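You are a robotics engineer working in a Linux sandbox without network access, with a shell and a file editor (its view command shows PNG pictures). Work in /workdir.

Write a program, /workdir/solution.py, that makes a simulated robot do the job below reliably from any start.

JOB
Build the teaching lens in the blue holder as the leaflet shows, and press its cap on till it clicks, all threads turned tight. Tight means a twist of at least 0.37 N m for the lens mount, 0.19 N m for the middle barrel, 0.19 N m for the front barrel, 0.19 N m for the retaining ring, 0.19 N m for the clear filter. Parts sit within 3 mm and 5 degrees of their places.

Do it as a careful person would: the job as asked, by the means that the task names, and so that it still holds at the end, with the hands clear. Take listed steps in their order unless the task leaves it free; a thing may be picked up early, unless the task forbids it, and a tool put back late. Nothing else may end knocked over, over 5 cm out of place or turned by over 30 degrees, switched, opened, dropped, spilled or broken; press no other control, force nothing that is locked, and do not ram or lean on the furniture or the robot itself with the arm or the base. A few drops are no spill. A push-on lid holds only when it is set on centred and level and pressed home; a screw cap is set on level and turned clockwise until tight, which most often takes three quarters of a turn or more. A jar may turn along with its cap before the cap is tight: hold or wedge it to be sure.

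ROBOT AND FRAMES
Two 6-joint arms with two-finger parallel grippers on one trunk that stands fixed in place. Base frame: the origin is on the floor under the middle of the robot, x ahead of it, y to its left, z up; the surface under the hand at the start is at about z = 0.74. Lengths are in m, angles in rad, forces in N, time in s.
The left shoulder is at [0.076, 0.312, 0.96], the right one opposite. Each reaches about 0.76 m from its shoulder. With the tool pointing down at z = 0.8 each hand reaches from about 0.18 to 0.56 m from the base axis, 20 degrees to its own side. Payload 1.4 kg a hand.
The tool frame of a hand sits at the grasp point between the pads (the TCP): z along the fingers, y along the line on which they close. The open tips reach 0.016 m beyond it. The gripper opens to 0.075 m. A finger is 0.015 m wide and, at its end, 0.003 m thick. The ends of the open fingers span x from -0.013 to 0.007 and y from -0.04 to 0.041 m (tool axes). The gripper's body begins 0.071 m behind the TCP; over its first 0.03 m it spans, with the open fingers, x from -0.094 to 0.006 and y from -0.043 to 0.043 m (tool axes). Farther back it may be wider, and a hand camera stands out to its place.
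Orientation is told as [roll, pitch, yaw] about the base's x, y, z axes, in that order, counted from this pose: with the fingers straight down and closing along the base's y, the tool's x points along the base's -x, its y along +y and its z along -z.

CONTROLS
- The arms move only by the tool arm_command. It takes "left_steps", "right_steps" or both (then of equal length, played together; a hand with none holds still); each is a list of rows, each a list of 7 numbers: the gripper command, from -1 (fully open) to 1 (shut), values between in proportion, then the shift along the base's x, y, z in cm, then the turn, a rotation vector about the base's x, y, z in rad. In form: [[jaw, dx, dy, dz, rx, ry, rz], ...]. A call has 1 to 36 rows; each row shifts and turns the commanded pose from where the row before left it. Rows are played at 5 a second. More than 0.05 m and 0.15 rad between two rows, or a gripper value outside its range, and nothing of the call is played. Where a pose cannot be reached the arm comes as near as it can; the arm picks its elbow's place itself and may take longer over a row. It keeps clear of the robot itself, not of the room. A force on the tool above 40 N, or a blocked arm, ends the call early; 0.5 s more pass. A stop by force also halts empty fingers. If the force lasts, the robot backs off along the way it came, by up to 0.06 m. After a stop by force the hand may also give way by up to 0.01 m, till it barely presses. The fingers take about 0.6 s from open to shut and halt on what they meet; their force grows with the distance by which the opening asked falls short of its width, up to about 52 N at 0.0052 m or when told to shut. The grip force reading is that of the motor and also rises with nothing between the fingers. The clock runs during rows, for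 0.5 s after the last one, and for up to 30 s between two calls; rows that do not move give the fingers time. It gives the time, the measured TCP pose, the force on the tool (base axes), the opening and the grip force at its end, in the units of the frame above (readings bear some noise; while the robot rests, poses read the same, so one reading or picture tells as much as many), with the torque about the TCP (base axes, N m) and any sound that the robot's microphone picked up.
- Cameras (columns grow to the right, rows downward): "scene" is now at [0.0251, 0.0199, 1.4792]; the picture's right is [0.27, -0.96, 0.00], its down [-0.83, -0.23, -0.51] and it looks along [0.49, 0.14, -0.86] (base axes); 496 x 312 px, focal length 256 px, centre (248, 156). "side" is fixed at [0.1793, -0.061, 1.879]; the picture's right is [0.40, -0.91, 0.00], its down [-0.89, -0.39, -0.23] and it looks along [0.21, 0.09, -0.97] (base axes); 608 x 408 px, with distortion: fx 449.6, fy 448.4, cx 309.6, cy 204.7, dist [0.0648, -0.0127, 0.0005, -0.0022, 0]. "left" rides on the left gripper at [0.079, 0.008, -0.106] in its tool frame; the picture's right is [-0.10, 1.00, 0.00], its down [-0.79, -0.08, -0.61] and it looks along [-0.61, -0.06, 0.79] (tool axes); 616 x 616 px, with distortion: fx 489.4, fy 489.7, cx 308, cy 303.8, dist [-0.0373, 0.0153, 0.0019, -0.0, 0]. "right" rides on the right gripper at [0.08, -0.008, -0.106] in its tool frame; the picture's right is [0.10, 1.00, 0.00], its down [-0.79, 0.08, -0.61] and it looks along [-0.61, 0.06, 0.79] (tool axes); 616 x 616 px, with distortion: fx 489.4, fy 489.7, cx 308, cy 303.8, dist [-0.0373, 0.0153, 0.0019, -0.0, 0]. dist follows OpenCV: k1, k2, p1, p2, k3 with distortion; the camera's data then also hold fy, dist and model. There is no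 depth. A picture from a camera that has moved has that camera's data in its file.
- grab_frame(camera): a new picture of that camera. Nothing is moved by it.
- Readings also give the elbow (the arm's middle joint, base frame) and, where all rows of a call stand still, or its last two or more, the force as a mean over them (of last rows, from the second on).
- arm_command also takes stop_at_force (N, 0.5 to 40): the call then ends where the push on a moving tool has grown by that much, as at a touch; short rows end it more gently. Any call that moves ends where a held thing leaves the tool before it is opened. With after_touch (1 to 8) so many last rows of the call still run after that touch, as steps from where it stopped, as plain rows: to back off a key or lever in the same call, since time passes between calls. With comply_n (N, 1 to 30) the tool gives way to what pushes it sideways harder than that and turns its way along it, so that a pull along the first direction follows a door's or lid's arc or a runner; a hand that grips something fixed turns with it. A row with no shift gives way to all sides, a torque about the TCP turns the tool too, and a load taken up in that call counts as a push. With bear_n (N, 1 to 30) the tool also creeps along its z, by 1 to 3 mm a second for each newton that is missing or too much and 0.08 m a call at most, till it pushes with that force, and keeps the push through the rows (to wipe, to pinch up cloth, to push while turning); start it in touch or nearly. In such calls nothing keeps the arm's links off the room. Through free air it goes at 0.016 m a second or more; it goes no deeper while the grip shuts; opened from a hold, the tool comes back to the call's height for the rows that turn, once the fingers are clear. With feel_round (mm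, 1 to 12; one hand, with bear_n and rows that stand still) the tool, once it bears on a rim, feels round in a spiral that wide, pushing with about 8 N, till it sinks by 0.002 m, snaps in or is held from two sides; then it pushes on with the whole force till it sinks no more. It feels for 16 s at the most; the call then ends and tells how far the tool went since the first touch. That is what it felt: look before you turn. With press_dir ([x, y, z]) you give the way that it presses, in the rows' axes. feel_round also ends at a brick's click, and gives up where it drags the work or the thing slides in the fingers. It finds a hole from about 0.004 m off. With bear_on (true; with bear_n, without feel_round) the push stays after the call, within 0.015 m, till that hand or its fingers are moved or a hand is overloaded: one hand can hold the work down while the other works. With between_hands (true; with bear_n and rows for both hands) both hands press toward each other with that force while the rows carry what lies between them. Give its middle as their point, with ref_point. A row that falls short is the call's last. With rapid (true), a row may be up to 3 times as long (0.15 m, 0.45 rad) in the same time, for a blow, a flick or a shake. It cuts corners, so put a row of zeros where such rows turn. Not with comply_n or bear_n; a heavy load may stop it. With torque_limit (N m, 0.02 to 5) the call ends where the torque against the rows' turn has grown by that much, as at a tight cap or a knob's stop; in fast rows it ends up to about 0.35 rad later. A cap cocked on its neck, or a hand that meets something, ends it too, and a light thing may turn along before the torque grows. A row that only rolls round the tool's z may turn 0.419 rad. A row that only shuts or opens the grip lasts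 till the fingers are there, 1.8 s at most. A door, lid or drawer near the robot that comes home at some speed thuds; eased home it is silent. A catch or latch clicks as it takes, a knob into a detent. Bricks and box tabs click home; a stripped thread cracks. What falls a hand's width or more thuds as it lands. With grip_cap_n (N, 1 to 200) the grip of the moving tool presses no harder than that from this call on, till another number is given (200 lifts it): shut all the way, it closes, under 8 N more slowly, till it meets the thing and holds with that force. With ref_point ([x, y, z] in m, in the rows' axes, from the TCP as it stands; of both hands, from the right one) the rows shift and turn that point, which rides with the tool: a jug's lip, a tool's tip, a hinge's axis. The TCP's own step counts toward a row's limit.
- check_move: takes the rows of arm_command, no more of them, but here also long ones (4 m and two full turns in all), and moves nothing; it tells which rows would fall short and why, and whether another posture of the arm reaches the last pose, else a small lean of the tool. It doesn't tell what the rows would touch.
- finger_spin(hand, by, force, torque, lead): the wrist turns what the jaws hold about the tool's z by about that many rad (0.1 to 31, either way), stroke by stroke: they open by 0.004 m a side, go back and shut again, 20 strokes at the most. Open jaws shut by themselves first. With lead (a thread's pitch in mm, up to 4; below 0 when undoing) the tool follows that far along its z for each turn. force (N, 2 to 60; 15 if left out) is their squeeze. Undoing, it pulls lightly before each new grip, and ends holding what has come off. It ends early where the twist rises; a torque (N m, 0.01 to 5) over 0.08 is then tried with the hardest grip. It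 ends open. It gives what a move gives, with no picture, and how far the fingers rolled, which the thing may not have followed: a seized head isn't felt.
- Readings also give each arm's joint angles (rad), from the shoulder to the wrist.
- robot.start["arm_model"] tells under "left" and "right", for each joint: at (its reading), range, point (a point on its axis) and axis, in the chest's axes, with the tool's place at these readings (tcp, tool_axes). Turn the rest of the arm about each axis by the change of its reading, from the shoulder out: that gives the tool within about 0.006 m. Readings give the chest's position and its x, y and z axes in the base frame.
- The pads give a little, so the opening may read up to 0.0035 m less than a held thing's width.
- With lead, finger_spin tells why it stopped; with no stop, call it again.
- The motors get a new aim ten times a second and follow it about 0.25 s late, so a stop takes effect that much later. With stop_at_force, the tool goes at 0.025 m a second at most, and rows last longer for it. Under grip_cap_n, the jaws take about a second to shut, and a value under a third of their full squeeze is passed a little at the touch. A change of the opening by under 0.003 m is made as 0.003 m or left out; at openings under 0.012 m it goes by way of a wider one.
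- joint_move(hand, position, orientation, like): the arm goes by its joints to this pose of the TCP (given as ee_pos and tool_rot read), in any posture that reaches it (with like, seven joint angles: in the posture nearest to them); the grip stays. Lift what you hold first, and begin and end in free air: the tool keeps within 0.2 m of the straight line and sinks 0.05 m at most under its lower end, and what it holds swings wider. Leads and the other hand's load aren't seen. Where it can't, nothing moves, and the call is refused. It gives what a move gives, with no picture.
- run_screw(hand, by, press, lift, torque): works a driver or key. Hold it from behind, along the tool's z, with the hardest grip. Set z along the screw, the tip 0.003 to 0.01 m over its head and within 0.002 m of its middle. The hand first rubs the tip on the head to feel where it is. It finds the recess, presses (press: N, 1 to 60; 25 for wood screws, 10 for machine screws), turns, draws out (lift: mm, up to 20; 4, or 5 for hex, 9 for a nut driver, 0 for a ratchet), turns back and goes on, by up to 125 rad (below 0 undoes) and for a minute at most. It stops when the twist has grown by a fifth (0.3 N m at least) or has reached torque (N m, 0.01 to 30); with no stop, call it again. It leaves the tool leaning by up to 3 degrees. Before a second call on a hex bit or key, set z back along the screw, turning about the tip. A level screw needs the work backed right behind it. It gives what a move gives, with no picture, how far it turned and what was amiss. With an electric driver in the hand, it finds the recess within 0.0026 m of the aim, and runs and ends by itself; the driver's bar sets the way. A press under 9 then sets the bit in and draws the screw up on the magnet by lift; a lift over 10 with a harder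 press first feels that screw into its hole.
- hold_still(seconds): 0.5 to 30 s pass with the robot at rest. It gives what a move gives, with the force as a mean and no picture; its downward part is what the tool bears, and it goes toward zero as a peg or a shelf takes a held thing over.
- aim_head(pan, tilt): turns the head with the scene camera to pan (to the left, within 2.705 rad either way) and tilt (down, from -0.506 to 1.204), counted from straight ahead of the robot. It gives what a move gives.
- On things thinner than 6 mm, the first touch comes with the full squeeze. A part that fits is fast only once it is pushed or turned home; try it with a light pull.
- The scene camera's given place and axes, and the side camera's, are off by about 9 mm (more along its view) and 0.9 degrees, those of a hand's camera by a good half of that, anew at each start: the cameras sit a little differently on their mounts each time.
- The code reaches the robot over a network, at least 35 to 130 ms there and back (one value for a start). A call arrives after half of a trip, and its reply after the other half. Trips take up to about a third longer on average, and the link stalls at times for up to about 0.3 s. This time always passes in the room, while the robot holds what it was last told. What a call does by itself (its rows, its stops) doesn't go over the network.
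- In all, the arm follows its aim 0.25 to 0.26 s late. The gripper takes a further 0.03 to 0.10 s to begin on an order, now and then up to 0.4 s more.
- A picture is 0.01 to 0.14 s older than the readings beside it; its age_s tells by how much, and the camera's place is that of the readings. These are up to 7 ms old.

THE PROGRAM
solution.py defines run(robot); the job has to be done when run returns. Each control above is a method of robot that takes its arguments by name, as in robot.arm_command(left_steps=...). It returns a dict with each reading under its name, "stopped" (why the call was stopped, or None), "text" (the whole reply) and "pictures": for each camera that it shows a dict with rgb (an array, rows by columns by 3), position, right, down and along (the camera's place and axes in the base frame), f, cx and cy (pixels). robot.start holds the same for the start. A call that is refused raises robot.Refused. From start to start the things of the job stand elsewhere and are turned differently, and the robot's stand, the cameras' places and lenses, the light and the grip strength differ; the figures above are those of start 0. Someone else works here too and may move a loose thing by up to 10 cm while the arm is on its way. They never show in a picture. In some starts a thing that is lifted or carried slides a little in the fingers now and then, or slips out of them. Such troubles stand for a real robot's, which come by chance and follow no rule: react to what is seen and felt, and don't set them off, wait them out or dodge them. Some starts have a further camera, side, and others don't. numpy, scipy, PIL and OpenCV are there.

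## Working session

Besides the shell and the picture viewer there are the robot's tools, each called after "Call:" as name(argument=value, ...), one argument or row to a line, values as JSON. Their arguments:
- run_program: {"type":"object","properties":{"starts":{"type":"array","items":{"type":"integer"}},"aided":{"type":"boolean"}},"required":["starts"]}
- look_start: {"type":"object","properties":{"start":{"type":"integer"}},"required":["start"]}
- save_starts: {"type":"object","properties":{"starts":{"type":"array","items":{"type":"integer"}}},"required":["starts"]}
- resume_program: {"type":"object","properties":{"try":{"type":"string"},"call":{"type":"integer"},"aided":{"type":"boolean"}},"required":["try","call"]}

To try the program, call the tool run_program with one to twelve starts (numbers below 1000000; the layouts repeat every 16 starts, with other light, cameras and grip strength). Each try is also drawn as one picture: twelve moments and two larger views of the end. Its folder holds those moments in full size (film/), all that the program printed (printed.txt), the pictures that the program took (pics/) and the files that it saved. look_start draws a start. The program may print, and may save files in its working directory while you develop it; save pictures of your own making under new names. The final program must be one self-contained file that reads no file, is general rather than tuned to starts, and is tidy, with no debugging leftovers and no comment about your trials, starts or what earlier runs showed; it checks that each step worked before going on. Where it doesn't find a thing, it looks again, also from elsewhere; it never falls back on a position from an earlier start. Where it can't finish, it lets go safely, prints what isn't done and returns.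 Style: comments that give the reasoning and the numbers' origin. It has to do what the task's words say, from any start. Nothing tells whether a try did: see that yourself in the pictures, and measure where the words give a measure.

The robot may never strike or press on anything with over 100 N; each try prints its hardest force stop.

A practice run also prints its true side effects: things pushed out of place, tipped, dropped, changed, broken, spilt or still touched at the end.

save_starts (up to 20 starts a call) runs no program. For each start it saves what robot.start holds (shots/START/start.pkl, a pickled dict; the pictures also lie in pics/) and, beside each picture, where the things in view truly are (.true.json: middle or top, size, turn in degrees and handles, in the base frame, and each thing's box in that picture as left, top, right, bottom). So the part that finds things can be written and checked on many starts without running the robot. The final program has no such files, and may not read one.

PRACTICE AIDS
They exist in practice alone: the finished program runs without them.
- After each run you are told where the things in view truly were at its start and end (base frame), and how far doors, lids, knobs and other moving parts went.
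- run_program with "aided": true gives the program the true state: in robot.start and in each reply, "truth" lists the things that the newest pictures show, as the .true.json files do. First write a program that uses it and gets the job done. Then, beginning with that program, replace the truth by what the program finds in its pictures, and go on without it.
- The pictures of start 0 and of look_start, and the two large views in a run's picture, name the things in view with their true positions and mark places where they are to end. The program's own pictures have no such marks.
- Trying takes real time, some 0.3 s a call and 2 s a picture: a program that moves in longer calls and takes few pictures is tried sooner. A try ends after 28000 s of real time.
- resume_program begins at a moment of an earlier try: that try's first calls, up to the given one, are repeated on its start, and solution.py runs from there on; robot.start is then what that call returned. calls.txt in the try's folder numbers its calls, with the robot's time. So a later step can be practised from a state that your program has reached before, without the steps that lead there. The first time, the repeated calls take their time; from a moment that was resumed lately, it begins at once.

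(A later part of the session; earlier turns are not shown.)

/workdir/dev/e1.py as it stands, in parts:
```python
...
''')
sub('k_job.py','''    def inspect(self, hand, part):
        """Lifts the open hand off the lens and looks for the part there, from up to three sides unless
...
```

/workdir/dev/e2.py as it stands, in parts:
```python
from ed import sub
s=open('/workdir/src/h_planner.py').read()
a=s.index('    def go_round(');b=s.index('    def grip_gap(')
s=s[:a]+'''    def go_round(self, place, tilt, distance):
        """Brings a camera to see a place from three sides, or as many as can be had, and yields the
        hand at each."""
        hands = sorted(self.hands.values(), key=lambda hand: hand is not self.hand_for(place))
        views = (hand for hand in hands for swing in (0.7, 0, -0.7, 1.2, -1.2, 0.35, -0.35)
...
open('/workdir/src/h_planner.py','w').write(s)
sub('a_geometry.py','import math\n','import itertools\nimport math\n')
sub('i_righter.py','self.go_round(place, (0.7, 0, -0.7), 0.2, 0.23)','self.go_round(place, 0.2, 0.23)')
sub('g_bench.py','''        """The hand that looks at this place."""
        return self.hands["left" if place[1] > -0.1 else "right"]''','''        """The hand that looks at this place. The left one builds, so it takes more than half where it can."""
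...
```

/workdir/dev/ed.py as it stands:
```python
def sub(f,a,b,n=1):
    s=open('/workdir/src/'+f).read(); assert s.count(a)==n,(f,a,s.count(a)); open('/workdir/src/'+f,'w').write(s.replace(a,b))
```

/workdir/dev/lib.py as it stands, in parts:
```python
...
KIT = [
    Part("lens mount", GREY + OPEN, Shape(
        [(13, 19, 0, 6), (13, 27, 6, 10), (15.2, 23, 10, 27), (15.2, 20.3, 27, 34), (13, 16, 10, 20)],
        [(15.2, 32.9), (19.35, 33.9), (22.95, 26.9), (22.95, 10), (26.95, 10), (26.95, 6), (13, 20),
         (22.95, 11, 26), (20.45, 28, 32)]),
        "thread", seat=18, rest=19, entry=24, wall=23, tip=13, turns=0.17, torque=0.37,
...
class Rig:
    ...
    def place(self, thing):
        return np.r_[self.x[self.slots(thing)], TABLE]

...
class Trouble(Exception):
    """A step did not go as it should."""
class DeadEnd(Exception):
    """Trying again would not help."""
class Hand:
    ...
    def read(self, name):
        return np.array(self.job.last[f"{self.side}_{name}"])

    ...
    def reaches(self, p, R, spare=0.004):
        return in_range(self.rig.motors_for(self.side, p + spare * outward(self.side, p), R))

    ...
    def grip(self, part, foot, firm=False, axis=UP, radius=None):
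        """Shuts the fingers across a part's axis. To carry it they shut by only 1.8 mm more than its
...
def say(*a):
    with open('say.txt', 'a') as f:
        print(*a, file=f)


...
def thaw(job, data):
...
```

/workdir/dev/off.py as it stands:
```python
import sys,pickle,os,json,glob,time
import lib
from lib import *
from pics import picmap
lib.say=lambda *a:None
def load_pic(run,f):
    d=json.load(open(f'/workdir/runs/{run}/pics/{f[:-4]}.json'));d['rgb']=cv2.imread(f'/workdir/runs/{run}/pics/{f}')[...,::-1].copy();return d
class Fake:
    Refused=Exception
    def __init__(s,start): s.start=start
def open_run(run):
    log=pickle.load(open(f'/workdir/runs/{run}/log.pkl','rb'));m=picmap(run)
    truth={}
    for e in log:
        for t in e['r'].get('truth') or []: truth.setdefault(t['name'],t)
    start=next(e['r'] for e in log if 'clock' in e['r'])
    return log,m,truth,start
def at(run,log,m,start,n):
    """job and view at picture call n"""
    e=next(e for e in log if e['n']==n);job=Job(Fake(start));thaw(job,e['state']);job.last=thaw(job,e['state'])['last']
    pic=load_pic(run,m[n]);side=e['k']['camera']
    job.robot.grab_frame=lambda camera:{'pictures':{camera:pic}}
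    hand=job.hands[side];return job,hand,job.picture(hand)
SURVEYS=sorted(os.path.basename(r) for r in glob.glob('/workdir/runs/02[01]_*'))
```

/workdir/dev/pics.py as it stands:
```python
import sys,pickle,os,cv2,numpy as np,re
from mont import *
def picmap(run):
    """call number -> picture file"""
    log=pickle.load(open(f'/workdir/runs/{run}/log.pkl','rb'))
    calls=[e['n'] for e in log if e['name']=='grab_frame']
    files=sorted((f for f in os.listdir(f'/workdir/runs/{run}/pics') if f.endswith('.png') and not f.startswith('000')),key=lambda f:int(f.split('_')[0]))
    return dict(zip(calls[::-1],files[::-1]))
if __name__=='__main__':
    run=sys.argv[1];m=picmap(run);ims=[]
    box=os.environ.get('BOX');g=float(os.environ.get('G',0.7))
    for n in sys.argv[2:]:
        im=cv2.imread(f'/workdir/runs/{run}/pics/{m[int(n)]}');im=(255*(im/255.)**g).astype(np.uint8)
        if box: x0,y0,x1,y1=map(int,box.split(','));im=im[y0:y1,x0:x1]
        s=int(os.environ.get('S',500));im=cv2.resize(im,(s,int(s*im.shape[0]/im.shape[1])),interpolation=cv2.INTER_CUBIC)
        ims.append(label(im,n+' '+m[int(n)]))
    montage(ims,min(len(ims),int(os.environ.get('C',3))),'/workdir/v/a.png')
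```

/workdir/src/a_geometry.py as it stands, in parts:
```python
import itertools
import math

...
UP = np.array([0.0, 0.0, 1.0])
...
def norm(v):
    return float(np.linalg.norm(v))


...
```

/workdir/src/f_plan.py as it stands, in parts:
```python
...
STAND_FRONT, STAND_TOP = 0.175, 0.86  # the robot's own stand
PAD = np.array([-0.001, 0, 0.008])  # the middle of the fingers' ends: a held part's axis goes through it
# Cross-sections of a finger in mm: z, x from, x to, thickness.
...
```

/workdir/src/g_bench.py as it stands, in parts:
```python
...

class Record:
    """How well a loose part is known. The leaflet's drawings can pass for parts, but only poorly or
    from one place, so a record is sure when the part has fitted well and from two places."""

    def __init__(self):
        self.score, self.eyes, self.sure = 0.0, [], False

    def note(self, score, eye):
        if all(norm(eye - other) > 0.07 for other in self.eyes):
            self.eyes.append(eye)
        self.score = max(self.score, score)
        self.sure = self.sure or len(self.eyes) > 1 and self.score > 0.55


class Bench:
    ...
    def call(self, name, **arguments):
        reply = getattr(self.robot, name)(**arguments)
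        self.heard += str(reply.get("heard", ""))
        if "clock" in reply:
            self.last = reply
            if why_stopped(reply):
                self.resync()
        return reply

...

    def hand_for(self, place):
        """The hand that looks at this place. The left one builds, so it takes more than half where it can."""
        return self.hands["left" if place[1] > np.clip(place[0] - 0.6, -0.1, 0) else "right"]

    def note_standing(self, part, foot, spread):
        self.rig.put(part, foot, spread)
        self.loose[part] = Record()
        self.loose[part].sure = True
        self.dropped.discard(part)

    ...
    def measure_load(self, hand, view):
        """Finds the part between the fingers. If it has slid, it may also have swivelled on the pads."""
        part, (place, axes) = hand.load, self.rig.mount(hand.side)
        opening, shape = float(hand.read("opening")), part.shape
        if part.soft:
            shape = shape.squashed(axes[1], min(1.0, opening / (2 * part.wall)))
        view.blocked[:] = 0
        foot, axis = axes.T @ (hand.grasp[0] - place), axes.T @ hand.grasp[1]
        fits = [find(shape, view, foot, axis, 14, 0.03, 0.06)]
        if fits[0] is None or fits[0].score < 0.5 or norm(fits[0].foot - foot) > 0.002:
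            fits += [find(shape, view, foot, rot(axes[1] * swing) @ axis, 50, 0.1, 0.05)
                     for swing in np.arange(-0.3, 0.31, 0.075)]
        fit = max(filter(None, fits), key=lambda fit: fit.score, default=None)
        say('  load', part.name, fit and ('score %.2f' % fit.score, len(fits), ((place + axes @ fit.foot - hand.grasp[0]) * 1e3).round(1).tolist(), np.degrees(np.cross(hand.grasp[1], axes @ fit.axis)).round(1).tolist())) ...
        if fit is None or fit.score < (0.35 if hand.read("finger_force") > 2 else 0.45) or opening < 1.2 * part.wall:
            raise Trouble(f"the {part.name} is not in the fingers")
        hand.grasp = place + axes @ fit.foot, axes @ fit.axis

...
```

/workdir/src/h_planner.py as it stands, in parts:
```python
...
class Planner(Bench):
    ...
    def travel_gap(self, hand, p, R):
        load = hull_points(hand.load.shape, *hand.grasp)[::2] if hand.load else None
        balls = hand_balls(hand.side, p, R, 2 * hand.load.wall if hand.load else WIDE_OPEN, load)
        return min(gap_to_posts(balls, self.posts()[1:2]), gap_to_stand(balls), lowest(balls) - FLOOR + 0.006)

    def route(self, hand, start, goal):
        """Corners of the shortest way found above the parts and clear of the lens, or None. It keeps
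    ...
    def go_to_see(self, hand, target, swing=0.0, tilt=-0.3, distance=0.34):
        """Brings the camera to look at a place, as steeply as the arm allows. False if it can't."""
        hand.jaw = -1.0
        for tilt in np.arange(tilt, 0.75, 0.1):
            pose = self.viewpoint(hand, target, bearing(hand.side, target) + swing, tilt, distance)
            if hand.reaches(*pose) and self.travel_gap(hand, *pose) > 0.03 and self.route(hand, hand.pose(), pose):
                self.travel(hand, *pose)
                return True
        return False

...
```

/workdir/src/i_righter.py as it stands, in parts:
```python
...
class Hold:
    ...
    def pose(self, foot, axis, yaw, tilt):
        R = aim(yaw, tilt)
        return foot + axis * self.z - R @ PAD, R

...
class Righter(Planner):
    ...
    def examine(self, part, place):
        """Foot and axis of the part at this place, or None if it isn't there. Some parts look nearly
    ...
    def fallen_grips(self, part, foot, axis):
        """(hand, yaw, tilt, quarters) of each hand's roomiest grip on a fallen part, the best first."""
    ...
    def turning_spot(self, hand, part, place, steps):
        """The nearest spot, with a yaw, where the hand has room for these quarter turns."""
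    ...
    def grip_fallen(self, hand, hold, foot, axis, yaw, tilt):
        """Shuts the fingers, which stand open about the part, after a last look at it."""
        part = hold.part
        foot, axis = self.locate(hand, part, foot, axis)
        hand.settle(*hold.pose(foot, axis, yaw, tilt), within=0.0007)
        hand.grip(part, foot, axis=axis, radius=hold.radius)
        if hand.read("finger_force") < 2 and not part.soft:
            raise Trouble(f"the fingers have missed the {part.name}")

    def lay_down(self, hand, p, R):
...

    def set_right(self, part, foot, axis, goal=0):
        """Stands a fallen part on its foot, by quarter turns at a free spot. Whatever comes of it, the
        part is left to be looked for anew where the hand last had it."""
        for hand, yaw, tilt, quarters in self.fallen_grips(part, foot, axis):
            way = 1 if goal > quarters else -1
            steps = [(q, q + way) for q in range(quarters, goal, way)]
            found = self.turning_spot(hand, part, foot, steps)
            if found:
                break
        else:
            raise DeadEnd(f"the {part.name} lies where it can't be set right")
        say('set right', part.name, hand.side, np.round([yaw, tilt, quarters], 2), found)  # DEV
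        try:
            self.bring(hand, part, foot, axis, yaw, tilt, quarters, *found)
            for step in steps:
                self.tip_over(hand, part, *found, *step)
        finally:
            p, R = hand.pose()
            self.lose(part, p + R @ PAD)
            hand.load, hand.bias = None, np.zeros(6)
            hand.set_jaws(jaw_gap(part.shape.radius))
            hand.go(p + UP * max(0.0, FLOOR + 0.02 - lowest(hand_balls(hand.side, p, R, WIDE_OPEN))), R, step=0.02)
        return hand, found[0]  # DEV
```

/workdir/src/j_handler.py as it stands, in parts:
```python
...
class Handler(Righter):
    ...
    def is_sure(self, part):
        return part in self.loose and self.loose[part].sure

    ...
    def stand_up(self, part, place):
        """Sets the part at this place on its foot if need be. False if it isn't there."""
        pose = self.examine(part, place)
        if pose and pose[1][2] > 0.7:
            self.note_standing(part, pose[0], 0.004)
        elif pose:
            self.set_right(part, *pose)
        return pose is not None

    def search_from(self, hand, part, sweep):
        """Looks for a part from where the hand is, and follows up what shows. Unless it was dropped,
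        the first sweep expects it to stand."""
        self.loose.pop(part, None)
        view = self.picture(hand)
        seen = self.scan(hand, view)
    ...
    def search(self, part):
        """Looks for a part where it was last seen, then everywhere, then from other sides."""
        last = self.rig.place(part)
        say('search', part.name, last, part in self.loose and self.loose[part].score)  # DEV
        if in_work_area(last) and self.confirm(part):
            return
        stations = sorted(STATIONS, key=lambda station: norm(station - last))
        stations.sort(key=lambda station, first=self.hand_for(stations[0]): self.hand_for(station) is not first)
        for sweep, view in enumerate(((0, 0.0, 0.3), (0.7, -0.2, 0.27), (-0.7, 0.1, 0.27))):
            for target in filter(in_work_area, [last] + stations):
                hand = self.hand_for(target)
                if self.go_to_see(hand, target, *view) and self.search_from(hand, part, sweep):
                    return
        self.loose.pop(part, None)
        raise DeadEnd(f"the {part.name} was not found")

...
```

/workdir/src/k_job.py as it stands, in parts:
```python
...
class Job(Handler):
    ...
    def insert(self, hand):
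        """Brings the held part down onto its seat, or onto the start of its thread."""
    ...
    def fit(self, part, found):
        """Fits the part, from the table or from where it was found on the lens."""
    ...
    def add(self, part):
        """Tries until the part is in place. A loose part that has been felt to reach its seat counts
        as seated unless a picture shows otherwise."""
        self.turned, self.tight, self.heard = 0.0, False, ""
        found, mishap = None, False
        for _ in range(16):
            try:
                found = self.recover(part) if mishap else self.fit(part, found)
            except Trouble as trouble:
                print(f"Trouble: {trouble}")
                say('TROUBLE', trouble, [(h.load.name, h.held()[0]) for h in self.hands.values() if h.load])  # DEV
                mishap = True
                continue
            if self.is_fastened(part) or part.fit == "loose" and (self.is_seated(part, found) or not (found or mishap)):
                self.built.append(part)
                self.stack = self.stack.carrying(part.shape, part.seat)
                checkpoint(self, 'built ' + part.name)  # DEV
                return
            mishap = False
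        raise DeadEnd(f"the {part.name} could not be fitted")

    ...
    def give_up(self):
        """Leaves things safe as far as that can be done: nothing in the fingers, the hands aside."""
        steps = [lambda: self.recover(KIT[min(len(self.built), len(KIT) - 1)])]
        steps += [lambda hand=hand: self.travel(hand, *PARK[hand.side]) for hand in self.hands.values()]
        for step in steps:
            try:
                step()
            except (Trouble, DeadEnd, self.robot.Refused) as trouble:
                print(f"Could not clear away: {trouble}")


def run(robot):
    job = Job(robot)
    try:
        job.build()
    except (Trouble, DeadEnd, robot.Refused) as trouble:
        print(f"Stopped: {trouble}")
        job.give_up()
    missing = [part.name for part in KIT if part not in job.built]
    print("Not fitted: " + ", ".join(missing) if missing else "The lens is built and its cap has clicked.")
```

```bash
cd /workdir; grep -H "^TIME" runs/048_*/say.txt | cut -c1-160; grep -h "^RESULT" runs/048_*/say.txt | wc -l; grep -H "^RESULT\|^ERROR" runs/048_*/say.txt | awk '!/ ok calls/ || !/\] 0 \[/' | cut -c10-230
```

```text
runs/048_start192/say.txt:TIME wall 5847 cpu 1415 {'arm_command': 1568, 'aim_head': 2, 'grab_frame': 392, 'hold_still': 257}
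runs/048_start193/say.txt:TIME wall 12123 cpu 5275 {'arm_command': 3668, 'aim_head': 1, 'grab_frame': 570, 'hold_still': 383}
runs/048_start194/say.txt:TIME wall 3783 cpu 598 {'arm_command': 1171, 'aim_head': 2, 'grab_frame': 312, 'hold_still': 213}
runs/048_start195/say.txt:TIME wall 5180 cpu 1079 {'arm_command': 1383, 'aim_head': 1, 'grab_frame': 353, 'hold_still': 246}
runs/048_start196/say.txt:TIME wall 5197 cpu 1031 {'arm_command': 1548, 'aim_head': 2, 'grab_frame': 368, 'hold_still': 273}
runs/048_start197/say.txt:TIME wall 3600 cpu 506 {'arm_command': 1213, 'aim_head': 1, 'grab_frame': 349, 'hold_still': 225}
runs/048_start198/say.txt:TIME wall 2665 cpu 355 {'arm_command': 887, 'aim_head': 2, 'grab_frame': 273, 'hold_still': 196}
runs/048_start199/say.txt:TIME wall 6219 cpu 1972 {'arm_command': 1685, 'aim_head': 2, 'grab_frame': 366, 'hold_still': 247}
runs/048_start200/say.txt:TIME wall 2568 cpu 344 {'arm_command': 804, 'aim_head': 2, 'grab_frame': 263, 'hold_still': 194}
runs/048_start202/say.txt:TIME wall 3080 cpu 444 {'arm_command': 942, 'aim_head': 1, 'grab_frame': 298, 'hold_still': 200}
runs/048_start204/say.txt:TIME wall 3507 cpu 529 {'arm_command': 1057, 'aim_head': 2, 'grab_frame': 328, 'hold_still': 218}
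runs/048_start206/say.txt:TIME wall 4457 cpu 865 {'arm_command': 1182, 'aim_head': 2, 'grab_frame': 333, 'hold_still': 231}
133
start192/say.txt:RESULT clear filter DEADEND the clear filter was not found calls 266 521 fell ([0.36, 0.191, 0.755], 23) now [0.36, 0.191, 0.755] 23 [443.7 -69.9]
start193/say.txt:RESULT lens mount loops calls 387 1425 fell ([0.23, 0.319, 0.757], 180) now [0.23, 0.319, 0.757] 180 [108.9 -24.9]
start194/say.txt:RESULT lens mount loops calls 78 327 fell ([0.315, 0.035, 0.757], 180) now [0.291, -0.179, 0.757] 180 [-0.1  2. ]
start195/say.txt:RESULT aperture ring DEADEND the aperture ring was not found calls 146 354 fell ([0.399, 0.169, 0.765], 141) now [0.399, 0.169, 0.765] 141 [43.2 89.5]
start196/say.txt:RESULT aperture ring DEADEND the aperture ring was not found calls 451 669 fell ([0.419, 0.24, 0.764], 141) now [0.419, 0.24, 0.764] 141 [32.4 78.9]
start199/say.txt:RESULT lens mount DEADEND the lens mount was not found calls 803 1012 fell ([0.377, 0.229, 0.766], 40) now [0.377, 0.229, 0.766] 40 [ -7.8 -21. ]
start204/say.txt:RESULT retaining ring DEADEND the retaining ring lies where it can't be set right calls 409 461 fell ([0.299, -0.053, 0.751], 180) now [0.299, -0.053, 0.751] 180 [-0.  -2.3]
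start206/say.txt:RESULT large lens cell DEADEND the large lens cell was not found calls 496 703 fell ([0.355, 0.392, 0.761], 140) now [0.355, 0.392, 0.761] 140 [ 25.8 -59.7]
```

```bash
cd /workdir; python3 - <<'E'
import glob,re,collections
c=collections.Counter();long=[]
for f in sorted(glob.glob('/workdir/runs/048_*/say.txt')):
    for l in open(f):
        m=re.match(r"RESULT (.*?) (ok|loops|DEADEND.*) calls (\d+) (\d+) fell (None|\(\[.*?\], (\d+)\)) now (\[.*?\]) (\d+)",l)
        if m:
            t=int(m.group(6) or -1);kind='up' if 0<=t<10 else 'down' if t>170 else 'side'
            good=m.group(2)=='ok' and int(m.group(8))<5
            c[kind,good]+=1
            if int(m.group(4))-int(m.group(3))>170: long.append((f.split('/')[3],m.group(1),m.group(3),m.group(4),m.group(5),good))
print(sorted(c.items()))
for l in long: print(l)
E
grep -h "^TROUBLE" runs/048_*/say.txt | sed 's/\[.*//; s/the [a-z]* [a-z]* \(cell \)\?does/X does/' | cut -c1-70 | sort | uniq -c
```

```text
[(('down', False), 3), (('down', True), 23), (('side', False), 5), (('side', True), 9), (('up', True), 93)]
('048_start192', 'clear filter', '266', '521', '([0.36, 0.191, 0.755], 23)', False)
('048_start192', 'flat lens cell', '521', '832', '([0.34, -0.097, 0.747], 180)', True)
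('048_start193', 'lens mount', '387', '1425', '([0.23, 0.319, 0.757], 180)', False)
('048_start194', 'lens mount', '78', '327', '([0.315, 0.035, 0.757], 180)', False)
('048_start195', 'aperture ring', '146', '354', '([0.399, 0.169, 0.765], 141)', False)
('048_start195', 'lens mount', '723', '899', '([0.358, 0.153, 0.765], 103)', True)
('048_start196', 'large lens cell', '144', '331', '([0.224, 0.46, 0.75], 180)', True)
('048_start196', 'aperture ring', '451', '669', '([0.419, 0.24, 0.764], 141)', False)
('048_start196', 'flat lens cell', '923', '1122', '([0.452, -0.232, 0.747], 180)', True)
('048_start199', 'lens mount', '803', '1012', '([0.377, 0.229, 0.766], 40)', False)
('048_start206', 'large lens cell', '496', '703', '([0.355, 0.392, 0.761], 140)', False)
      3 TROUBLE X does not lie as expected
      7 TROUBLE left hand out of reach, approached as far as the arm can
      3 TROUBLE no free way for the right hand to 
      1 TROUBLE no room to set the iris unit down
      1 TROUBLE stopped in row 1 (left hand): the held thing left the tool; th
      1 TROUBLE stopped in row 3 (left hand): the held thing left the tool; th
      2 TROUBLE stopped in row 4 (left hand): the held thing left the tool; th
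      1 TROUBLE stopped in row 4 (right hand): the held thing left the tool; t
      1 TROUBLE the fingers have missed the clear filter
      5 TROUBLE the fingers have missed the lens mount
      1 TROUBLE the flat lens cell is not in the fingers
      1 TROUBLE the focus ring is not in the fingers
```

```bash
cd /workdir; L=$(grep -n "TROUBLE the fingers have missed the lens mount" runs/048_start194/say.txt | head -1 | cut -d: -f1); sed -n "$((L-24)),$((L))p" runs/048_start194/say.txt | cut -c1-175; grep -A1 "locate lens mount" runs/048_start194/say.txt | head -0; grep -B4 "TROUBLE the fingers have missed" runs/048_start194/say.txt | grep "rows 1 " | cut -c1-170; echo; grep -n "^set right\|TROUBLE" runs/048_start193/say.txt | tail -14 | cut -c1-170; L=$(grep -n "TROUBLE left hand out" runs/048_start193/say.txt | head -1 | cut -d: -f1); sed -n "$((L-6)),$((L))p" runs/048_start193/say.txt | cut -c1-520
```

```text
#176 picture right
#177 t=314 r rows 8 p [ 0.2749 -0.1751  0.8606] yaw -0.21 F [-0.26, -0.3, -0.25] T [0.01, 0.02, 0.04] op 0.0749 0.0   
#179 picture right
  examine lens mount [ 0.2923 -0.1775  0.7584] [-121, 501] -135
  best 1 [0.64, 0.74, 0.71] [ 0.2929 -0.1777  0.7742] [-0.0077 -0.0028 -1.    ]
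  TRUTH lens mount [0.292, -0.179, 0.757] foot [0.74, 0.774] yaw 40.0 tilt 180
set right lens mount right [1.98 0.32 2.  ] (array([ 0.2911, -0.1419,  0.74  ]), np.float64(1.7999999999999994))
#180 t=323 r rows 21 p [ 0.2941 -0.1805  0.8352] yaw 1.98 F [-0.62, 0.11, 0.44] T [0.03, 0.02, 0.01] op 0.067 0.1   
#182 picture right
  locate lens mount ('0.66', array([-0.1, -0.5,  1.2]), array([ 0.  , -0.01, -1.  ]))
  TRUTH lens mount [0.292, -0.179, 0.757] foot [0.74, 0.774] yaw 40.0 tilt 180
#183 t=325 r rows 2 p [ 0.2953 -0.1823  0.8357] yaw 1.99 F [-1.1, -0.1, -0.2] T [0.0, -0.02, 0.03] op 0.067 0.1   
#184 t=326 r rows 2 p [ 0.2952 -0.1823  0.8351] yaw 1.98 F [-1.5, -0.4, -0.5] T [0.0, -0.04, -0.04] op 0.067 0.0   
#185 t=328 r rows 6 p [ 0.2962 -0.1813  0.7822] yaw 1.98 F [-0.2, 0.3, 0.3] T [0.02, 0.0, 0.01] op 0.067 0.1   
#187 picture right
  locate lens mount ('0.62', array([-0.6,  0.4, -0.2]), array([-0.,  0., -1.]))
  TRUTH lens mount [0.292, -0.179, 0.757] foot [0.74, 0.774] yaw 40.0 tilt 180
#188 t=330 r rows 2 p [ 0.2949 -0.1808  0.778 ] yaw 1.98 F [0.3, 0.3, 0.2] T [0.0, 0.03, 0.01] op 0.067 0.0   
#189 t=331 r rows 2 p [ 0.2941 -0.1812  0.7776] yaw 1.98 F [-0.3, -0.5, 0.7] T [-0.03, -0.06, 0.0] op 0.067 0.1   
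#190 t=332 r rows 2 p [ 0.2927 -0.1815  0.7765] yaw 1.98 F [0.6, -0.5, 0.6] T [-0.01, -0.01, 0.01] op 0.067 0.1   
#191 t=333 r rows 2 p [ 0.2927 -0.1815  0.7765] yaw 1.98 F [-0.1, -0.2, 0.4] T [0.01, -0.01, -0.01] op 0.067 0.0   
#192 t=334 r rows 1 p [ 0.2929 -0.1814  0.7767] yaw 1.98 F [-0.18, -0.35, -0.19] T [0.02, 0.0, 0.01] op 0.0521 1.7   
#193 t=335 r rows 1 p [ 0.2929 -0.1814  0.7767] yaw 1.98 F [0.46, 0.01, -0.23] T [0.0, 0.03, 0.02] op 0.0673 0.0   
#194 t=336 r rows 4 p [ 0.2931 -0.1813  0.8173] yaw 1.98 F [-1.0, 0.1, -0.8] T [0.01, -0.02, -0.04] op 0.0673 0.0   
TROUBLE the fingers have missed the lens mount
#192 t=334 r rows 1 p [ 0.2929 -0.1814  0.7767] yaw 1.98 F [-0.18, -0.35, -0.19] T [0.02, 0.0, 0.01] op 0.0521 1.7   
#193 t=335 r rows 1 p [ 0.2929 -0.1814  0.7767] yaw 1.98 F [0.46, 0.01, -0.23] T [0.0, 0.03, 0.02] op 0.0673 0.0   
#226 t=399 r rows 1 p [ 0.2931 -0.1807  0.7768] yaw 1.98 F [0.8, -0.24, 0.16] T [0.02, -0.04, 0.02] op 0.0521 0.7   
#227 t=400 r rows 1 p [ 0.2931 -0.1812  0.7768] yaw 1.98 F [0.33, 0.04, -0.13] T [-0.01, 0.02, 0.01] op 0.0673 0.1   
#259 t=468 r rows 1 p [ 0.293  -0.1802  0.7773] yaw 1.98 F [0.23, 0.04, -0.32] T [0.0, 0.0, 0.01] op 0.0521 1.0   
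#260 t=469 r rows 1 p [ 0.2928 -0.1809  0.7777] yaw 1.98 F [-0.31, -0.62, -0.19] T [0.0, 0.0, 0.0] op 0.067 0.1   
#292 t=535 r rows 1 p [ 0.2936 -0.1814  0.7764] yaw 1.98 F [-0.53, 0.16, 0.71] T [0.0, -0.04, 0.0] op 0.0521 0.6   
#293 t=536 r rows 1 p [ 0.2923 -0.182   0.7756] yaw 1.99 F [-0.72, -0.04, 0.34] T [-0.02, -0.01, -0.03] op 0.0673 0.3   
#325 t=600 r rows 1 p [ 0.2921 -0.1804  0.7772] yaw 1.99 F [-0.57, -0.05, 0.48] T [-0.03, -0.02, -0.01] op 0.0521 0.7   
#326 t=601 r rows 1 p [ 0.2921 -0.1804  0.7772] yaw 1.99 F [0.07, -0.05, -0.12] T [0.02, -0.04, -0.05] op 0.067 0.0   

599:TROUBLE left hand out of reach, approached as far as the arm can
789:TROUBLE left hand out of reach, approached as far as the arm can
960:TROUBLE left hand out of reach, approached as far as the arm can
1145:TROUBLE left hand out of reach, approached as far as the arm can
1304:TROUBLE left hand out of reach, approached as far as the arm can
1475:TROUBLE left hand out of reach, approached as far as the arm can
#579 t=1741 l rows 9 p [0.2927 0.4008 0.8802] yaw -0.34 F [-1.26, -0.98, -0.26] T [0.0, 0.01, -0.01] op 0.0749 0.0   
#581 picture left
  fallen? [('0.81', [0.231, 0.319, 0.774])]
#582 t=1774 l rows 18 p [0.1934 0.2707 0.9284] yaw 0.81 F [0.45, 0.49, -0.38] T [0.02, 0.0, 0.0] op 0.0749 0.2   
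#584 picture left
#585 t=1778 l rows 12 p [0.1803 0.2901 0.9282] yaw 0.42 F [0.3, 0.0, 0.7] T [-0.01, -0.01, 0.04] op 0.0749 0.2   {'left hand out of reach, approached as far as the arm can': "row 6 (row 6: the arm would meet the robot's body; short by 0.003 m and 0.052 rad)"}
TROUBLE left hand out of reach, approached as far as the arm can
```

```bash
cd /workdir; L=$(grep -n "RESULT retaining ring" runs/048_start204/say.txt | head -1 | cut -d: -f1); sed -n "$((L-8)),$((L))p" runs/048_start204/say.txt | cut -c1-175; grep -H -B3 "TROUBLE no free way\|TROUBLE no room" runs/048_*/say.txt | cut -c10-190; grep -H -B5 "missed the clear" runs/048_*/say.txt | cut -c10-190
```

```text
  MISS clear filter ('score 0.37 share 1.00', [-0.4, 1.7, 4.8])
#456 t=799 l rows 8 p [ 0.2769 -0.0308  0.8586] yaw -0.97 F [0.57, -1.34, -0.42] T [-0.02, 0.01, 0.02] op 0.075 0.0   
#458 picture left
#459 t=804 l rows 8 p [ 0.2972 -0.0216  0.8619] yaw -1.68 F [-0.5, 0.57, -0.15] T [-0.03, 0.02, 0.02] op 0.075 0.0   
#461 picture left
  examine retaining ring [ 0.3002 -0.054   0.7508] [159, 225] 56
  best 1 [0.81, 0.9, 0.81] [ 0.3003 -0.0528  0.7621] [-0.0021  0.0036 -1.    ]
  TRUTH retaining ring [0.299, -0.053, 0.751] foot [0.74, 0.762] yaw -100.0 tilt 180
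RESULT retaining ring DEADEND the retaining ring lies where it can't be set right calls 409 461 fell ([0.299, -0.053, 0.751], 180) now [0.299, -0.053, 0.751] 180 [-0.  -2.3]
start196/say.txt-#974 t=2215 r rows 4 p [ 0.4511 -0.2368  0.8127] yaw 1.67 F [1.4, 0.2, -1.1] T [0.0, 0.02, 0.02] op 0.0353 6.1   
start196/say.txt-#975 t=2226 r rows 1 p [ 0.4506 -0.2377  0.8122] yaw 1.67 F [1.21, 0.0, -0.47] T [-0.02, 0.02, 0.02] op 0.0483 0.1   
start196/say.txt-#976 t=2227 r rows 2 p [ 0.4507 -0.2377  0.8189] yaw 1.67 F [1.8, 0.6, -0.9] T [0.04, -0.01, -0.02] op 0.0483 0.0   
start196/say.txt:TROUBLE no free way for the right hand to [ 0.373 -0.429  0.817]

start196/say.txt-#1007 t=2277 r rows 4 p [ 0.4476 -0.2379  0.8123] yaw 1.68 F [0.5, -0.4, -1.1] T [0.02, 0.03, 0.0] op 0.0353 5.6   
start196/say.txt-#1008 t=2290 r rows 1 p [ 0.4482 -0.2378  0.8137] yaw 1.67 F [0.36, -0.04, -0.36] T [-0.01, 0.0, 0.01] op 0.0483 0.1   
start196/say.txt-#1009 t=2291 r rows 2 p [ 0.446  -0.2373  0.8192] yaw 1.68 F [0.6, 0.0, -1.0] T [0.01, -0.01, 0.01] op 0.0483 0.0   
start196/say.txt:TROUBLE no free way for the right hand to [ 0.373 -0.429  0.817]

start196/say.txt-#1040 t=2342 r rows 4 p [ 0.4353 -0.2397  0.8118] yaw 1.68 F [-0.4, 0.2, -1.2] T [-0.01, -0.04, -0.04] op 0.0353 6.1   
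start196/say.txt-#1041 t=2355 r rows 1 p [ 0.4356 -0.2396  0.812 ] yaw 1.68 F [0.0, 0.31, -0.46] T [-0.03, 0.02, 0.02] op 0.0483 0.1   
start196/say.txt-#1042 t=2356 r rows 2 p [ 0.4343 -0.2394  0.8198] yaw 1.68 F [0.6, 0.4, -0.3] T [0.04, -0.01, 0.0] op 0.0483 0.0   
start196/say.txt:TROUBLE no free way for the right hand to [ 0.346 -0.417  0.817]

start200/say.txt-#544 t=944 l rows 2 p [0.6918 0.3976 0.8223] yaw 0.15 F [0.3, 0.9, 0.1] T [0.02, -0.04, 0.0] op 0.0752 0.1   
start200/say.txt-#546 picture left
start200/say.txt-  load iris unit ('score 0.64', 10, [0.2, -15.1, 12.7], [-2.0, 15.2, 1.9])
start200/say.txt:TROUBLE no room to set the iris unit down
start206/say.txt-  TRUTH clear filter [0.373, 0.181, 0.745] foot [0.74, 0.751] yaw -54.0 tilt 0
start206/say.txt-#863 t=1912 l rows 2 p [0.3629 0.1884 0.7683] yaw -0.67 F [1.2, -0.5, 0.4] T [-0.07, 0.02, -0.02] op 0.0691 0.1   
start206/say.txt-#864 t=1913 l rows 1 p [0.3628 0.1885 0.768 ] yaw -0.67 F [0.38, -0.09, 0.23] T [0.0, 0.03, 0.02] op 0.0539 0.0   
start206/say.txt-#865 t=1914 l rows 1 p [0.3629 0.1884 0.7679] yaw -0.67 F [0.58, -0.38, 0.37] T [0.02, 0.0, 0.04] op 0.0679 0.1   
start206/say.txt-#866 t=1915 l rows 4 p [0.3622 0.1898 0.8178] yaw -0.67 F [-0.4, 0.5, -0.1] T [0.01, 0.01, -0.03] op 0.0679 0.0   
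start206/say.txt:TROUBLE the fingers have missed the clear filter
```

```bash
cd /workdir; cp -r src old/src_0320; cd dev; cat > e3.py <<'E'
from ed import sub
sub('i_righter.py','''        if hand.read("finger_force") < 2 and not part.soft:
            raise Trouble(f"the fingers have missed the {part.name}")
''','''        if hand.read("finger_force") < 4 and not part.soft:  # A thin flange sinks into the pads.
            hand.grip(part, foot, True, axis, hold.radius)
''')
sub('h_planner.py','''            if hand.reaches(*pose) and self.travel_gap(hand, *pose) > 0.03 and self.route(hand, hand.pose(), pose):
''','''            if (pose[0][0] > TRUNK_FRONT and hand.reaches(*pose) and self.travel_gap(hand, *pose) > 0.03
                    and self.route(hand, hand.pose(), pose)):
''')
sub('f_plan.py','''PAD = np.array''','''TRUNK_FRONT = 0.2  # with the hand nearer than this, the arm would meet the trunk
PAD = np.array''')
sub('g_bench.py','''        if fit is None or fit.score < (0.35 if hand.read("finger_force") > 2 else 0.45) or opening < 1.2 * part.wall:
''','''        # The jaws centre what they hold, so a part that shows off to one side is not in them.
        if (fit is None or fit.score < (0.35 if hand.read("finger_force") > 2 else 0.45)
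                or opening < 1.2 * part.wall or abs((place + axes @ fit.foot)[1]) > 0.008):
''')
sub('g_bench.py','''    def hand_for(self, place):''','''    def check_clock(self):
        if self.last["clock"] > PATIENCE:
            raise DeadEnd("the job is taking far too long")

    def hand_for(self, place):''')
sub('g_bench.py','''class Record:''','''PATIENCE = 4200  # s: more than twice what the job takes


class Record:''')
sub('j_handler.py','''                hand = self.hand_for(target)
                if self.go_to_see(hand, target, *view)''','''                self.check_clock()
                hand = self.hand_for(target)
                if self.go_to_see(hand, target, *view)''')
sub('k_job.py','''        for _ in range(16):
            try:''','''        for _ in range(16):
            self.check_clock()
            try:''')
E
python3 e3.py; cd ..; ./build.sh dev/z6.py; cd dev; export OMP_NUM_THREADS=1 OPENBLAS_NUM_THREADS=1; cat > t93.py <<'E'
from off import *
run='048_start204';log,m,truth,start=open_run(run)
e=next(e for e in log if e['n']==461);job=Job(Fake(start));job.last=thaw(job,e['state'])['last']
part=KIT[9];foot=np.array([0.3003,-0.0528,0.7621]);axis=-UP
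g=job.fallen_grips(part,foot,axis);print([(h.side,*np.round(r,2)) for h,*r in g])
for h,*r in g: print(job.turning_spot(h,part,foot,[(2,1),(1,0)]))
print([(p.name,job.rig.place(p)[:2].round(2)) for p in job.loose])
E
timeout 200 python3 t93.py; python3 - <<'E'
import glob,pickle,numpy as np,re
# how far off the mid-plane were held parts seen in the whole-job runs?
import sys; sys.path.insert(0,'/workdir/dev')
from off import *
ys=[]
for f in sorted(glob.glob('/workdir/runs/047_*/log.pkl'))[:6]:
    log=pickle.load(open(f,'rb'));start=next(e['r'] for e in log if 'clock' in e['r'])
    job=Job(Fake(start))
    for e in log:
        if 'state' in e:
            thaw(job,e['state'])
            for h in job.hands.values():
                if h.load: ys.append(abs(h.grasp[0][1]))
print(len(ys),np.percentile(ys,[50,90,99,100])*1e3)
E
```

```text
[]
[('large lens cell', array([0.65, 0.14])), ('front cap', array([0.54, 0.21])), ('front barrel', array([ 0.56, -0.12])), ('middle barrel', array([0.64, 0.04])), ('small lens cell', array([ 0.39, -0.01])), ('lens mount', array([0.3 , 0.55])), ('iris unit', array([0.55, 0.36])), ('aperture ring', array([0.33, 0.38])), ('clear filter', array([ 0.3 , -0.05])), ('focus ring', array([0.34, 0.15])), ('flat lens cell', array([ 0.31, -0.16]))]
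272 [ 0.0965  0.4513  1.866  10.712 ]
```

```bash
cd /workdir; L=$(grep -n "RESULT retaining ring" runs/048_start204/say.txt | head -1 | cut -d: -f1); sed -n "$((L-60)),$((L-5))p" runs/048_start204/say.txt | grep -v "rows" | cut -c1-150; cd dev; export OMP_NUM_THREADS=1; python3 - <<'E'
import glob
from off import *
for f in sorted(glob.glob('/workdir/runs/04[37]_*/log.pkl')):
    log=pickle.load(open(f,'rb'));start=next(e['r'] for e in log if 'clock' in e['r'])
    job=Job(Fake(start))
    for e in log:
        if 'state' in e:
            thaw(job,e['state'])
            for h in job.hands.values():
                if h.load and abs(h.grasp[0][1])>0.003: print(f[14:26],e['n'],h.load.name,(h.grasp[0]*1e3).round(1),h.grasp[1].round(2))
E
```

```text
  best 0 [0.83, 0.81, 0.81] [ 0.3066 -0.164   0.7401] [-0.0006  0.0046  1.    ]
  TRUTH flat lens cell [0.306, -0.164, 0.747] foot [0.74, 0.755] yaw -110.0 tilt 0
RESULT flat lens cell ok calls 310 409 fell ([0.297, -0.162, 0.747], 180) now [0.306, -0.164, 0.747] 0 [0.6 0. ]
#412 picture right
  seen holder ('score 0.60 share 0.70', [-0.2, -0.1, 0.2])
#416 picture right
#425 picture right
  load retaining ring ('score 0.65', 1, [0.4, 0.1, -0.6], [0.1, 0.0, -0.0])
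    TOSS retaining ring [ 0.394 -0.128  0.834] [ 0.56 -0.44  0.7 ]
== CHECKPOINT 428 tossed retaining ring
#434 picture right
  load retaining ring ('score 0.11', 10, [-16.0, -9.9, 3.3], [1.1, 13.2, -0.4])
  TRUTH retaining ring [0.299, -0.053, 0.751] foot [0.74, 0.762] yaw -100.0 tilt 180
search retaining ring [ 0.3939 -0.1285  0.74  ] False
#439 picture right
  NEW retaining ring 0.46 [ 0.3   -0.054  0.734] was 0.00 
#442 picture right
  MISS retaining ring ('score 0.37 share 1.00', [3.8, -1.9, -1.6])
#445 picture right
  MISS retaining ring ('score 0.63 share 1.00', [4.5, -1.4, 6.1])
  NEW retaining ring 0.64 [ 0.3   -0.054  0.735] was 0.00 ['retaining ring']
#448 picture right
  NEW clear filter 0.54 [ 0.3   -0.049  0.742] was 0.00 
  fallen? []
#451 picture right
  MISS clear filter ('score 0.36 share 1.00', [-1.4, 3.3, -2.3])
  fallen? [('0.55', [0.3, -0.054, 0.762])]
#455 picture left
  MISS clear filter ('score 0.37 share 1.00', [-0.4, 1.7, 4.8])
#458 picture left
047_start163 274 middle barrel [29.  10.7 93.4] [-0.39 -0.01 -0.92]
047_start163 964 clear filter [10.   6.7 46.4] [-0.42 -0.01 -0.91]
047_start179 771 retaining ring [13.7 10.9 62.8] [-0.41  0.   -0.91]
047_start179 962 clear filter [13.5  7.6 53.3] [-0.43  0.01 -0.9 ]
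047_start191 974 retaining ring [16.7  8.1 63.2] [-0.42 -0.01 -0.91]
```

```bash
cd /workdir/dev; cat > e4.py <<'E'
from ed import sub
sub('j_handler.py','''        pose = self.examine(part, place)
        if pose and pose[1][2] > 0.7:
            self.note_standing(part, pose[0], 0.004)
        elif pose:
            self.set_right(part, *pose)
        return pose is not None
''','''        pose = self.examine(part, place)
        if pose is None:
            return False
        for other in list(self.loose):  # A fallen part may have been taken for another one.
            if not self.is_sure(other) and norm((self.rig.place(other) - place)[:2]) < part.shape.radius:
                del self.loose[other]
        if pose[1][2] > 0.7:
            self.note_standing(part, pose[0], 0.004)
        else:
            self.set_right(part, *pose)
        return True
''')
sub('i_righter.py','def set_right(self, part, foot, axis, goal=0):','def set_right(self, part, foot, axis):')
sub('i_righter.py','''            way = 1 if goal > quarters else -1
            steps = [(q, q + way) for q in range(quarters, goal, way)]
''','''            way = 1 if quarters < 0 else -1
            steps = [(q, q + way) for q in range(quarters, 0, way)]
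''')
sub('g_bench.py','''        reply = getattr(self.robot, name)(**arguments)
''','''        try:
            reply = getattr(self.robot, name)(**arguments)
        except self.robot.Refused as refusal:
            raise Trouble(f"{name} was refused: {refusal}") from refusal
''')
sub('k_job.py','except (Trouble, DeadEnd, self.robot.Refused) as trouble:','except (Trouble, DeadEnd) as trouble:')
sub('k_job.py','except (Trouble, DeadEnd, robot.Refused) as trouble:','except (Trouble, DeadEnd) as trouble:')
sub('a_geometry.py','import itertools\n','''"""Builds the teaching lens in its holder and presses the cap on.

The twelve parts are turned shapes of known size, so the hand cameras find them by fitting their
edges. Every fit also teaches a filter how far the arms are off their readings. The left hand takes
the parts in the leaflet's order, centres each over the lens by sight, lowers it by feel, and screws
it tight or presses it home. Parts that it can't take where they stand are first moved to a free spot,
by either hand. After each step the lens is looked at again; a part that has slipped or been moved
is searched for, stood up if it has fallen over, and fitted anew.
"""

import itertools
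''')
E
python3 e4.py; cd ..; cat > final.sh <<'E'
#!/bin/bash
cd /workdir
cat src/[a-z]_*.py | grep -v '# DEV$' > solution.py
python3 -m py_compile solution.py
E
chmod +x final.sh; ./final.sh; wc -l solution.py; grep -n "DEV\|say(\|truly(\|checkpoint\|open(\|pickle\|truth" solution.py; awk 'length>120{print FILENAME":"FNR": "length": "$0}' solution.py | cut -c1-170; python3 -m pyflakes solution.py 2>&1 | head; python3 - <<'E'
import ast,re
s=open('/workdir/solution.py').read();t=ast.parse(s)
names=[n.name for n in ast.walk(t) if isinstance(n,(ast.FunctionDef,ast.ClassDef))]+[x.id for n in t.body if isinstance(n,ast.Assign) for tt in n.targets for x in ast.walk(tt) if isinstance(x,ast.Name)]
print([n for n in names if len(re.findall(r'\b'+n+r'\b',s))<2])
import builtins
defined=set(dir(builtins))|{n.name for n in ast.walk(t) if isinstance(n,(ast.FunctionDef,ast.ClassDef))}|{n.id for n in ast.walk(t) if isinstance(n,ast.Name) and isinstance(n.ctx,ast.Store)}|{a.arg for n in ast.walk(t) if isinstance(n,ast.arguments) for a in n.args+n.kwonlyargs+[x for x in (n.vararg,n.kwarg) if x]}|{'np','cv2','math','Rotation','itertools','trouble','refusal'}
print('undefined',{n.id for n in ast.walk(t) if isinstance(n,ast.Name)}-defined)
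print(re.findall(r'\n\n\n\n',s).__len__())
E
grep -n -i "trial\|start [0-9]\|earlier run\|runs\b" solution.py
```

```text
2218 solution.py
solution.py:1208: 123:                 elif share > 0.8 and thing in self.loose and (not fit or fit.score < 0.3 or self.loose[thing].score < 0.6):
solution.py:1428: 121:         grips = [(self.best_grip(hand, part, foot, RELAY_TILTS, posts, room), side) for side, hand in self.hands.items()]
solution.py:1551: 121:                 ways = [(bearing(hand.side, foot) + swing, 2 * int(axis[2] < 0)) for swing in np.arange(-1.5, 1.51, 0.3)]
solution.py:1679: 127:             _, _, stats, centres = cv2.connectedComponentsWithStats(((blue - red > 35) & (blue - green > 15)).astype(np.uint8))
python3.13: No module named pyflakes
[]
undefined set()
0
```

```bash
cd /workdir; ls; cat final.sh; cat build.sh; awk 'length>120{print FILENAME": "FNR": "$0}' src/*.py
```

```text
__pycache__
build.sh
dev
final.sh
old
pics
runs
shots
show.py
show.sh
solution.py
src
start0
v
#!/bin/bash
cd /workdir
cat src/[a-z]_*.py | grep -v '# DEV$' > solution.py
python3 -m py_compile solution.py
#!/bin/bash
# usage: build.sh [experiment file]
cd /workdir
cat src/[a-z]_*.py > dev/lib.py; cat dev/devtools.py >> dev/lib.py
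cat dev/lib.py "$@" > solution.py
python3 -m py_compile solution.py
src/g_bench.py: 108:         say('  load', part.name, fit and ('score %.2f' % fit.score, len(fits), ((place + axes @ fit.foot - hand.grasp[0]) * 1e3).round(1).tolist(), np.degrees(np.cross(hand.grasp[1], axes @ fit.axis)).round(1).tolist()))  # DEV
src/g_bench.py: 142:                 elif share > 0.8 and thing in self.loose and (not fit or fit.score < 0.3 or self.loose[thing].score < 0.6):
src/g_bench.py: 144:                 if thing is HOLDER or thing not in seen: say('  seen' if thing in seen else '  MISS', thing.name, fit and ('score %.2f share %.2f' % (fit.score, share), ((fit.foot + fit.axis * ((middle - foot) @ axis) - foot - axis * ((middle - foot) @ axis)) * 1e3).round(1).tolist()))  # DEV
src/g_bench.py: 171:             say('  NEW', part.name, '%.2f' % fit.score, foot.round(3), 'was %.2f' % old.score, [o.name for o in beside] or '')  # DEV
src/g_bench.py: 215:         say('  on lens', part.name, 'score %.2f z %.1f aside %.1f lean %.1f depth %.1f' % (fit.score, offset[2] * 1e3, norm(A @ cut + base) * 1e3, math.degrees(norm(between(up, fit.axis))), (norm(rim) - cut[1]) * 1e3), (offset * 1e3).round(1))  # DEV
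src/h_planner.py: 148:         grips = [(self.best_grip(hand, part, foot, RELAY_TILTS, posts, room), side) for side, hand in self.hands.items()]
src/i_righter.py: 74:         say('  examine', part.name, place, [round(sum(f.evidence for f, _, _ in fits)) for fits in found[:2]], max(round(sum(f.evidence for f, _, _ in fits)) for fits in found[2:]))  # DEV
src/i_righter.py: 77:         say('  best', found.index(best), [round(f.score, 2) for f, _, _ in best], foot, axis); truly(self, part.name)  # DEV
src/i_righter.py: 88:         say('  locate', part.name, found and ('%.2f' % found[0].score, ((found[1] - foot) * 1e3).round(1), found[2].round(2))); truly(self, part.name)  # DEV
src/i_righter.py: 102:                 ways = [(bearing(hand.side, foot) + swing, 2 * int(axis[2] < 0)) for swing in np.arange(-1.5, 1.51, 0.3)]
src/j_handler.py: 19:             _, _, stats, centres = cv2.connectedComponentsWithStats(((blue - red > 35) & (blue - green > 15)).astype(np.uint8))
```

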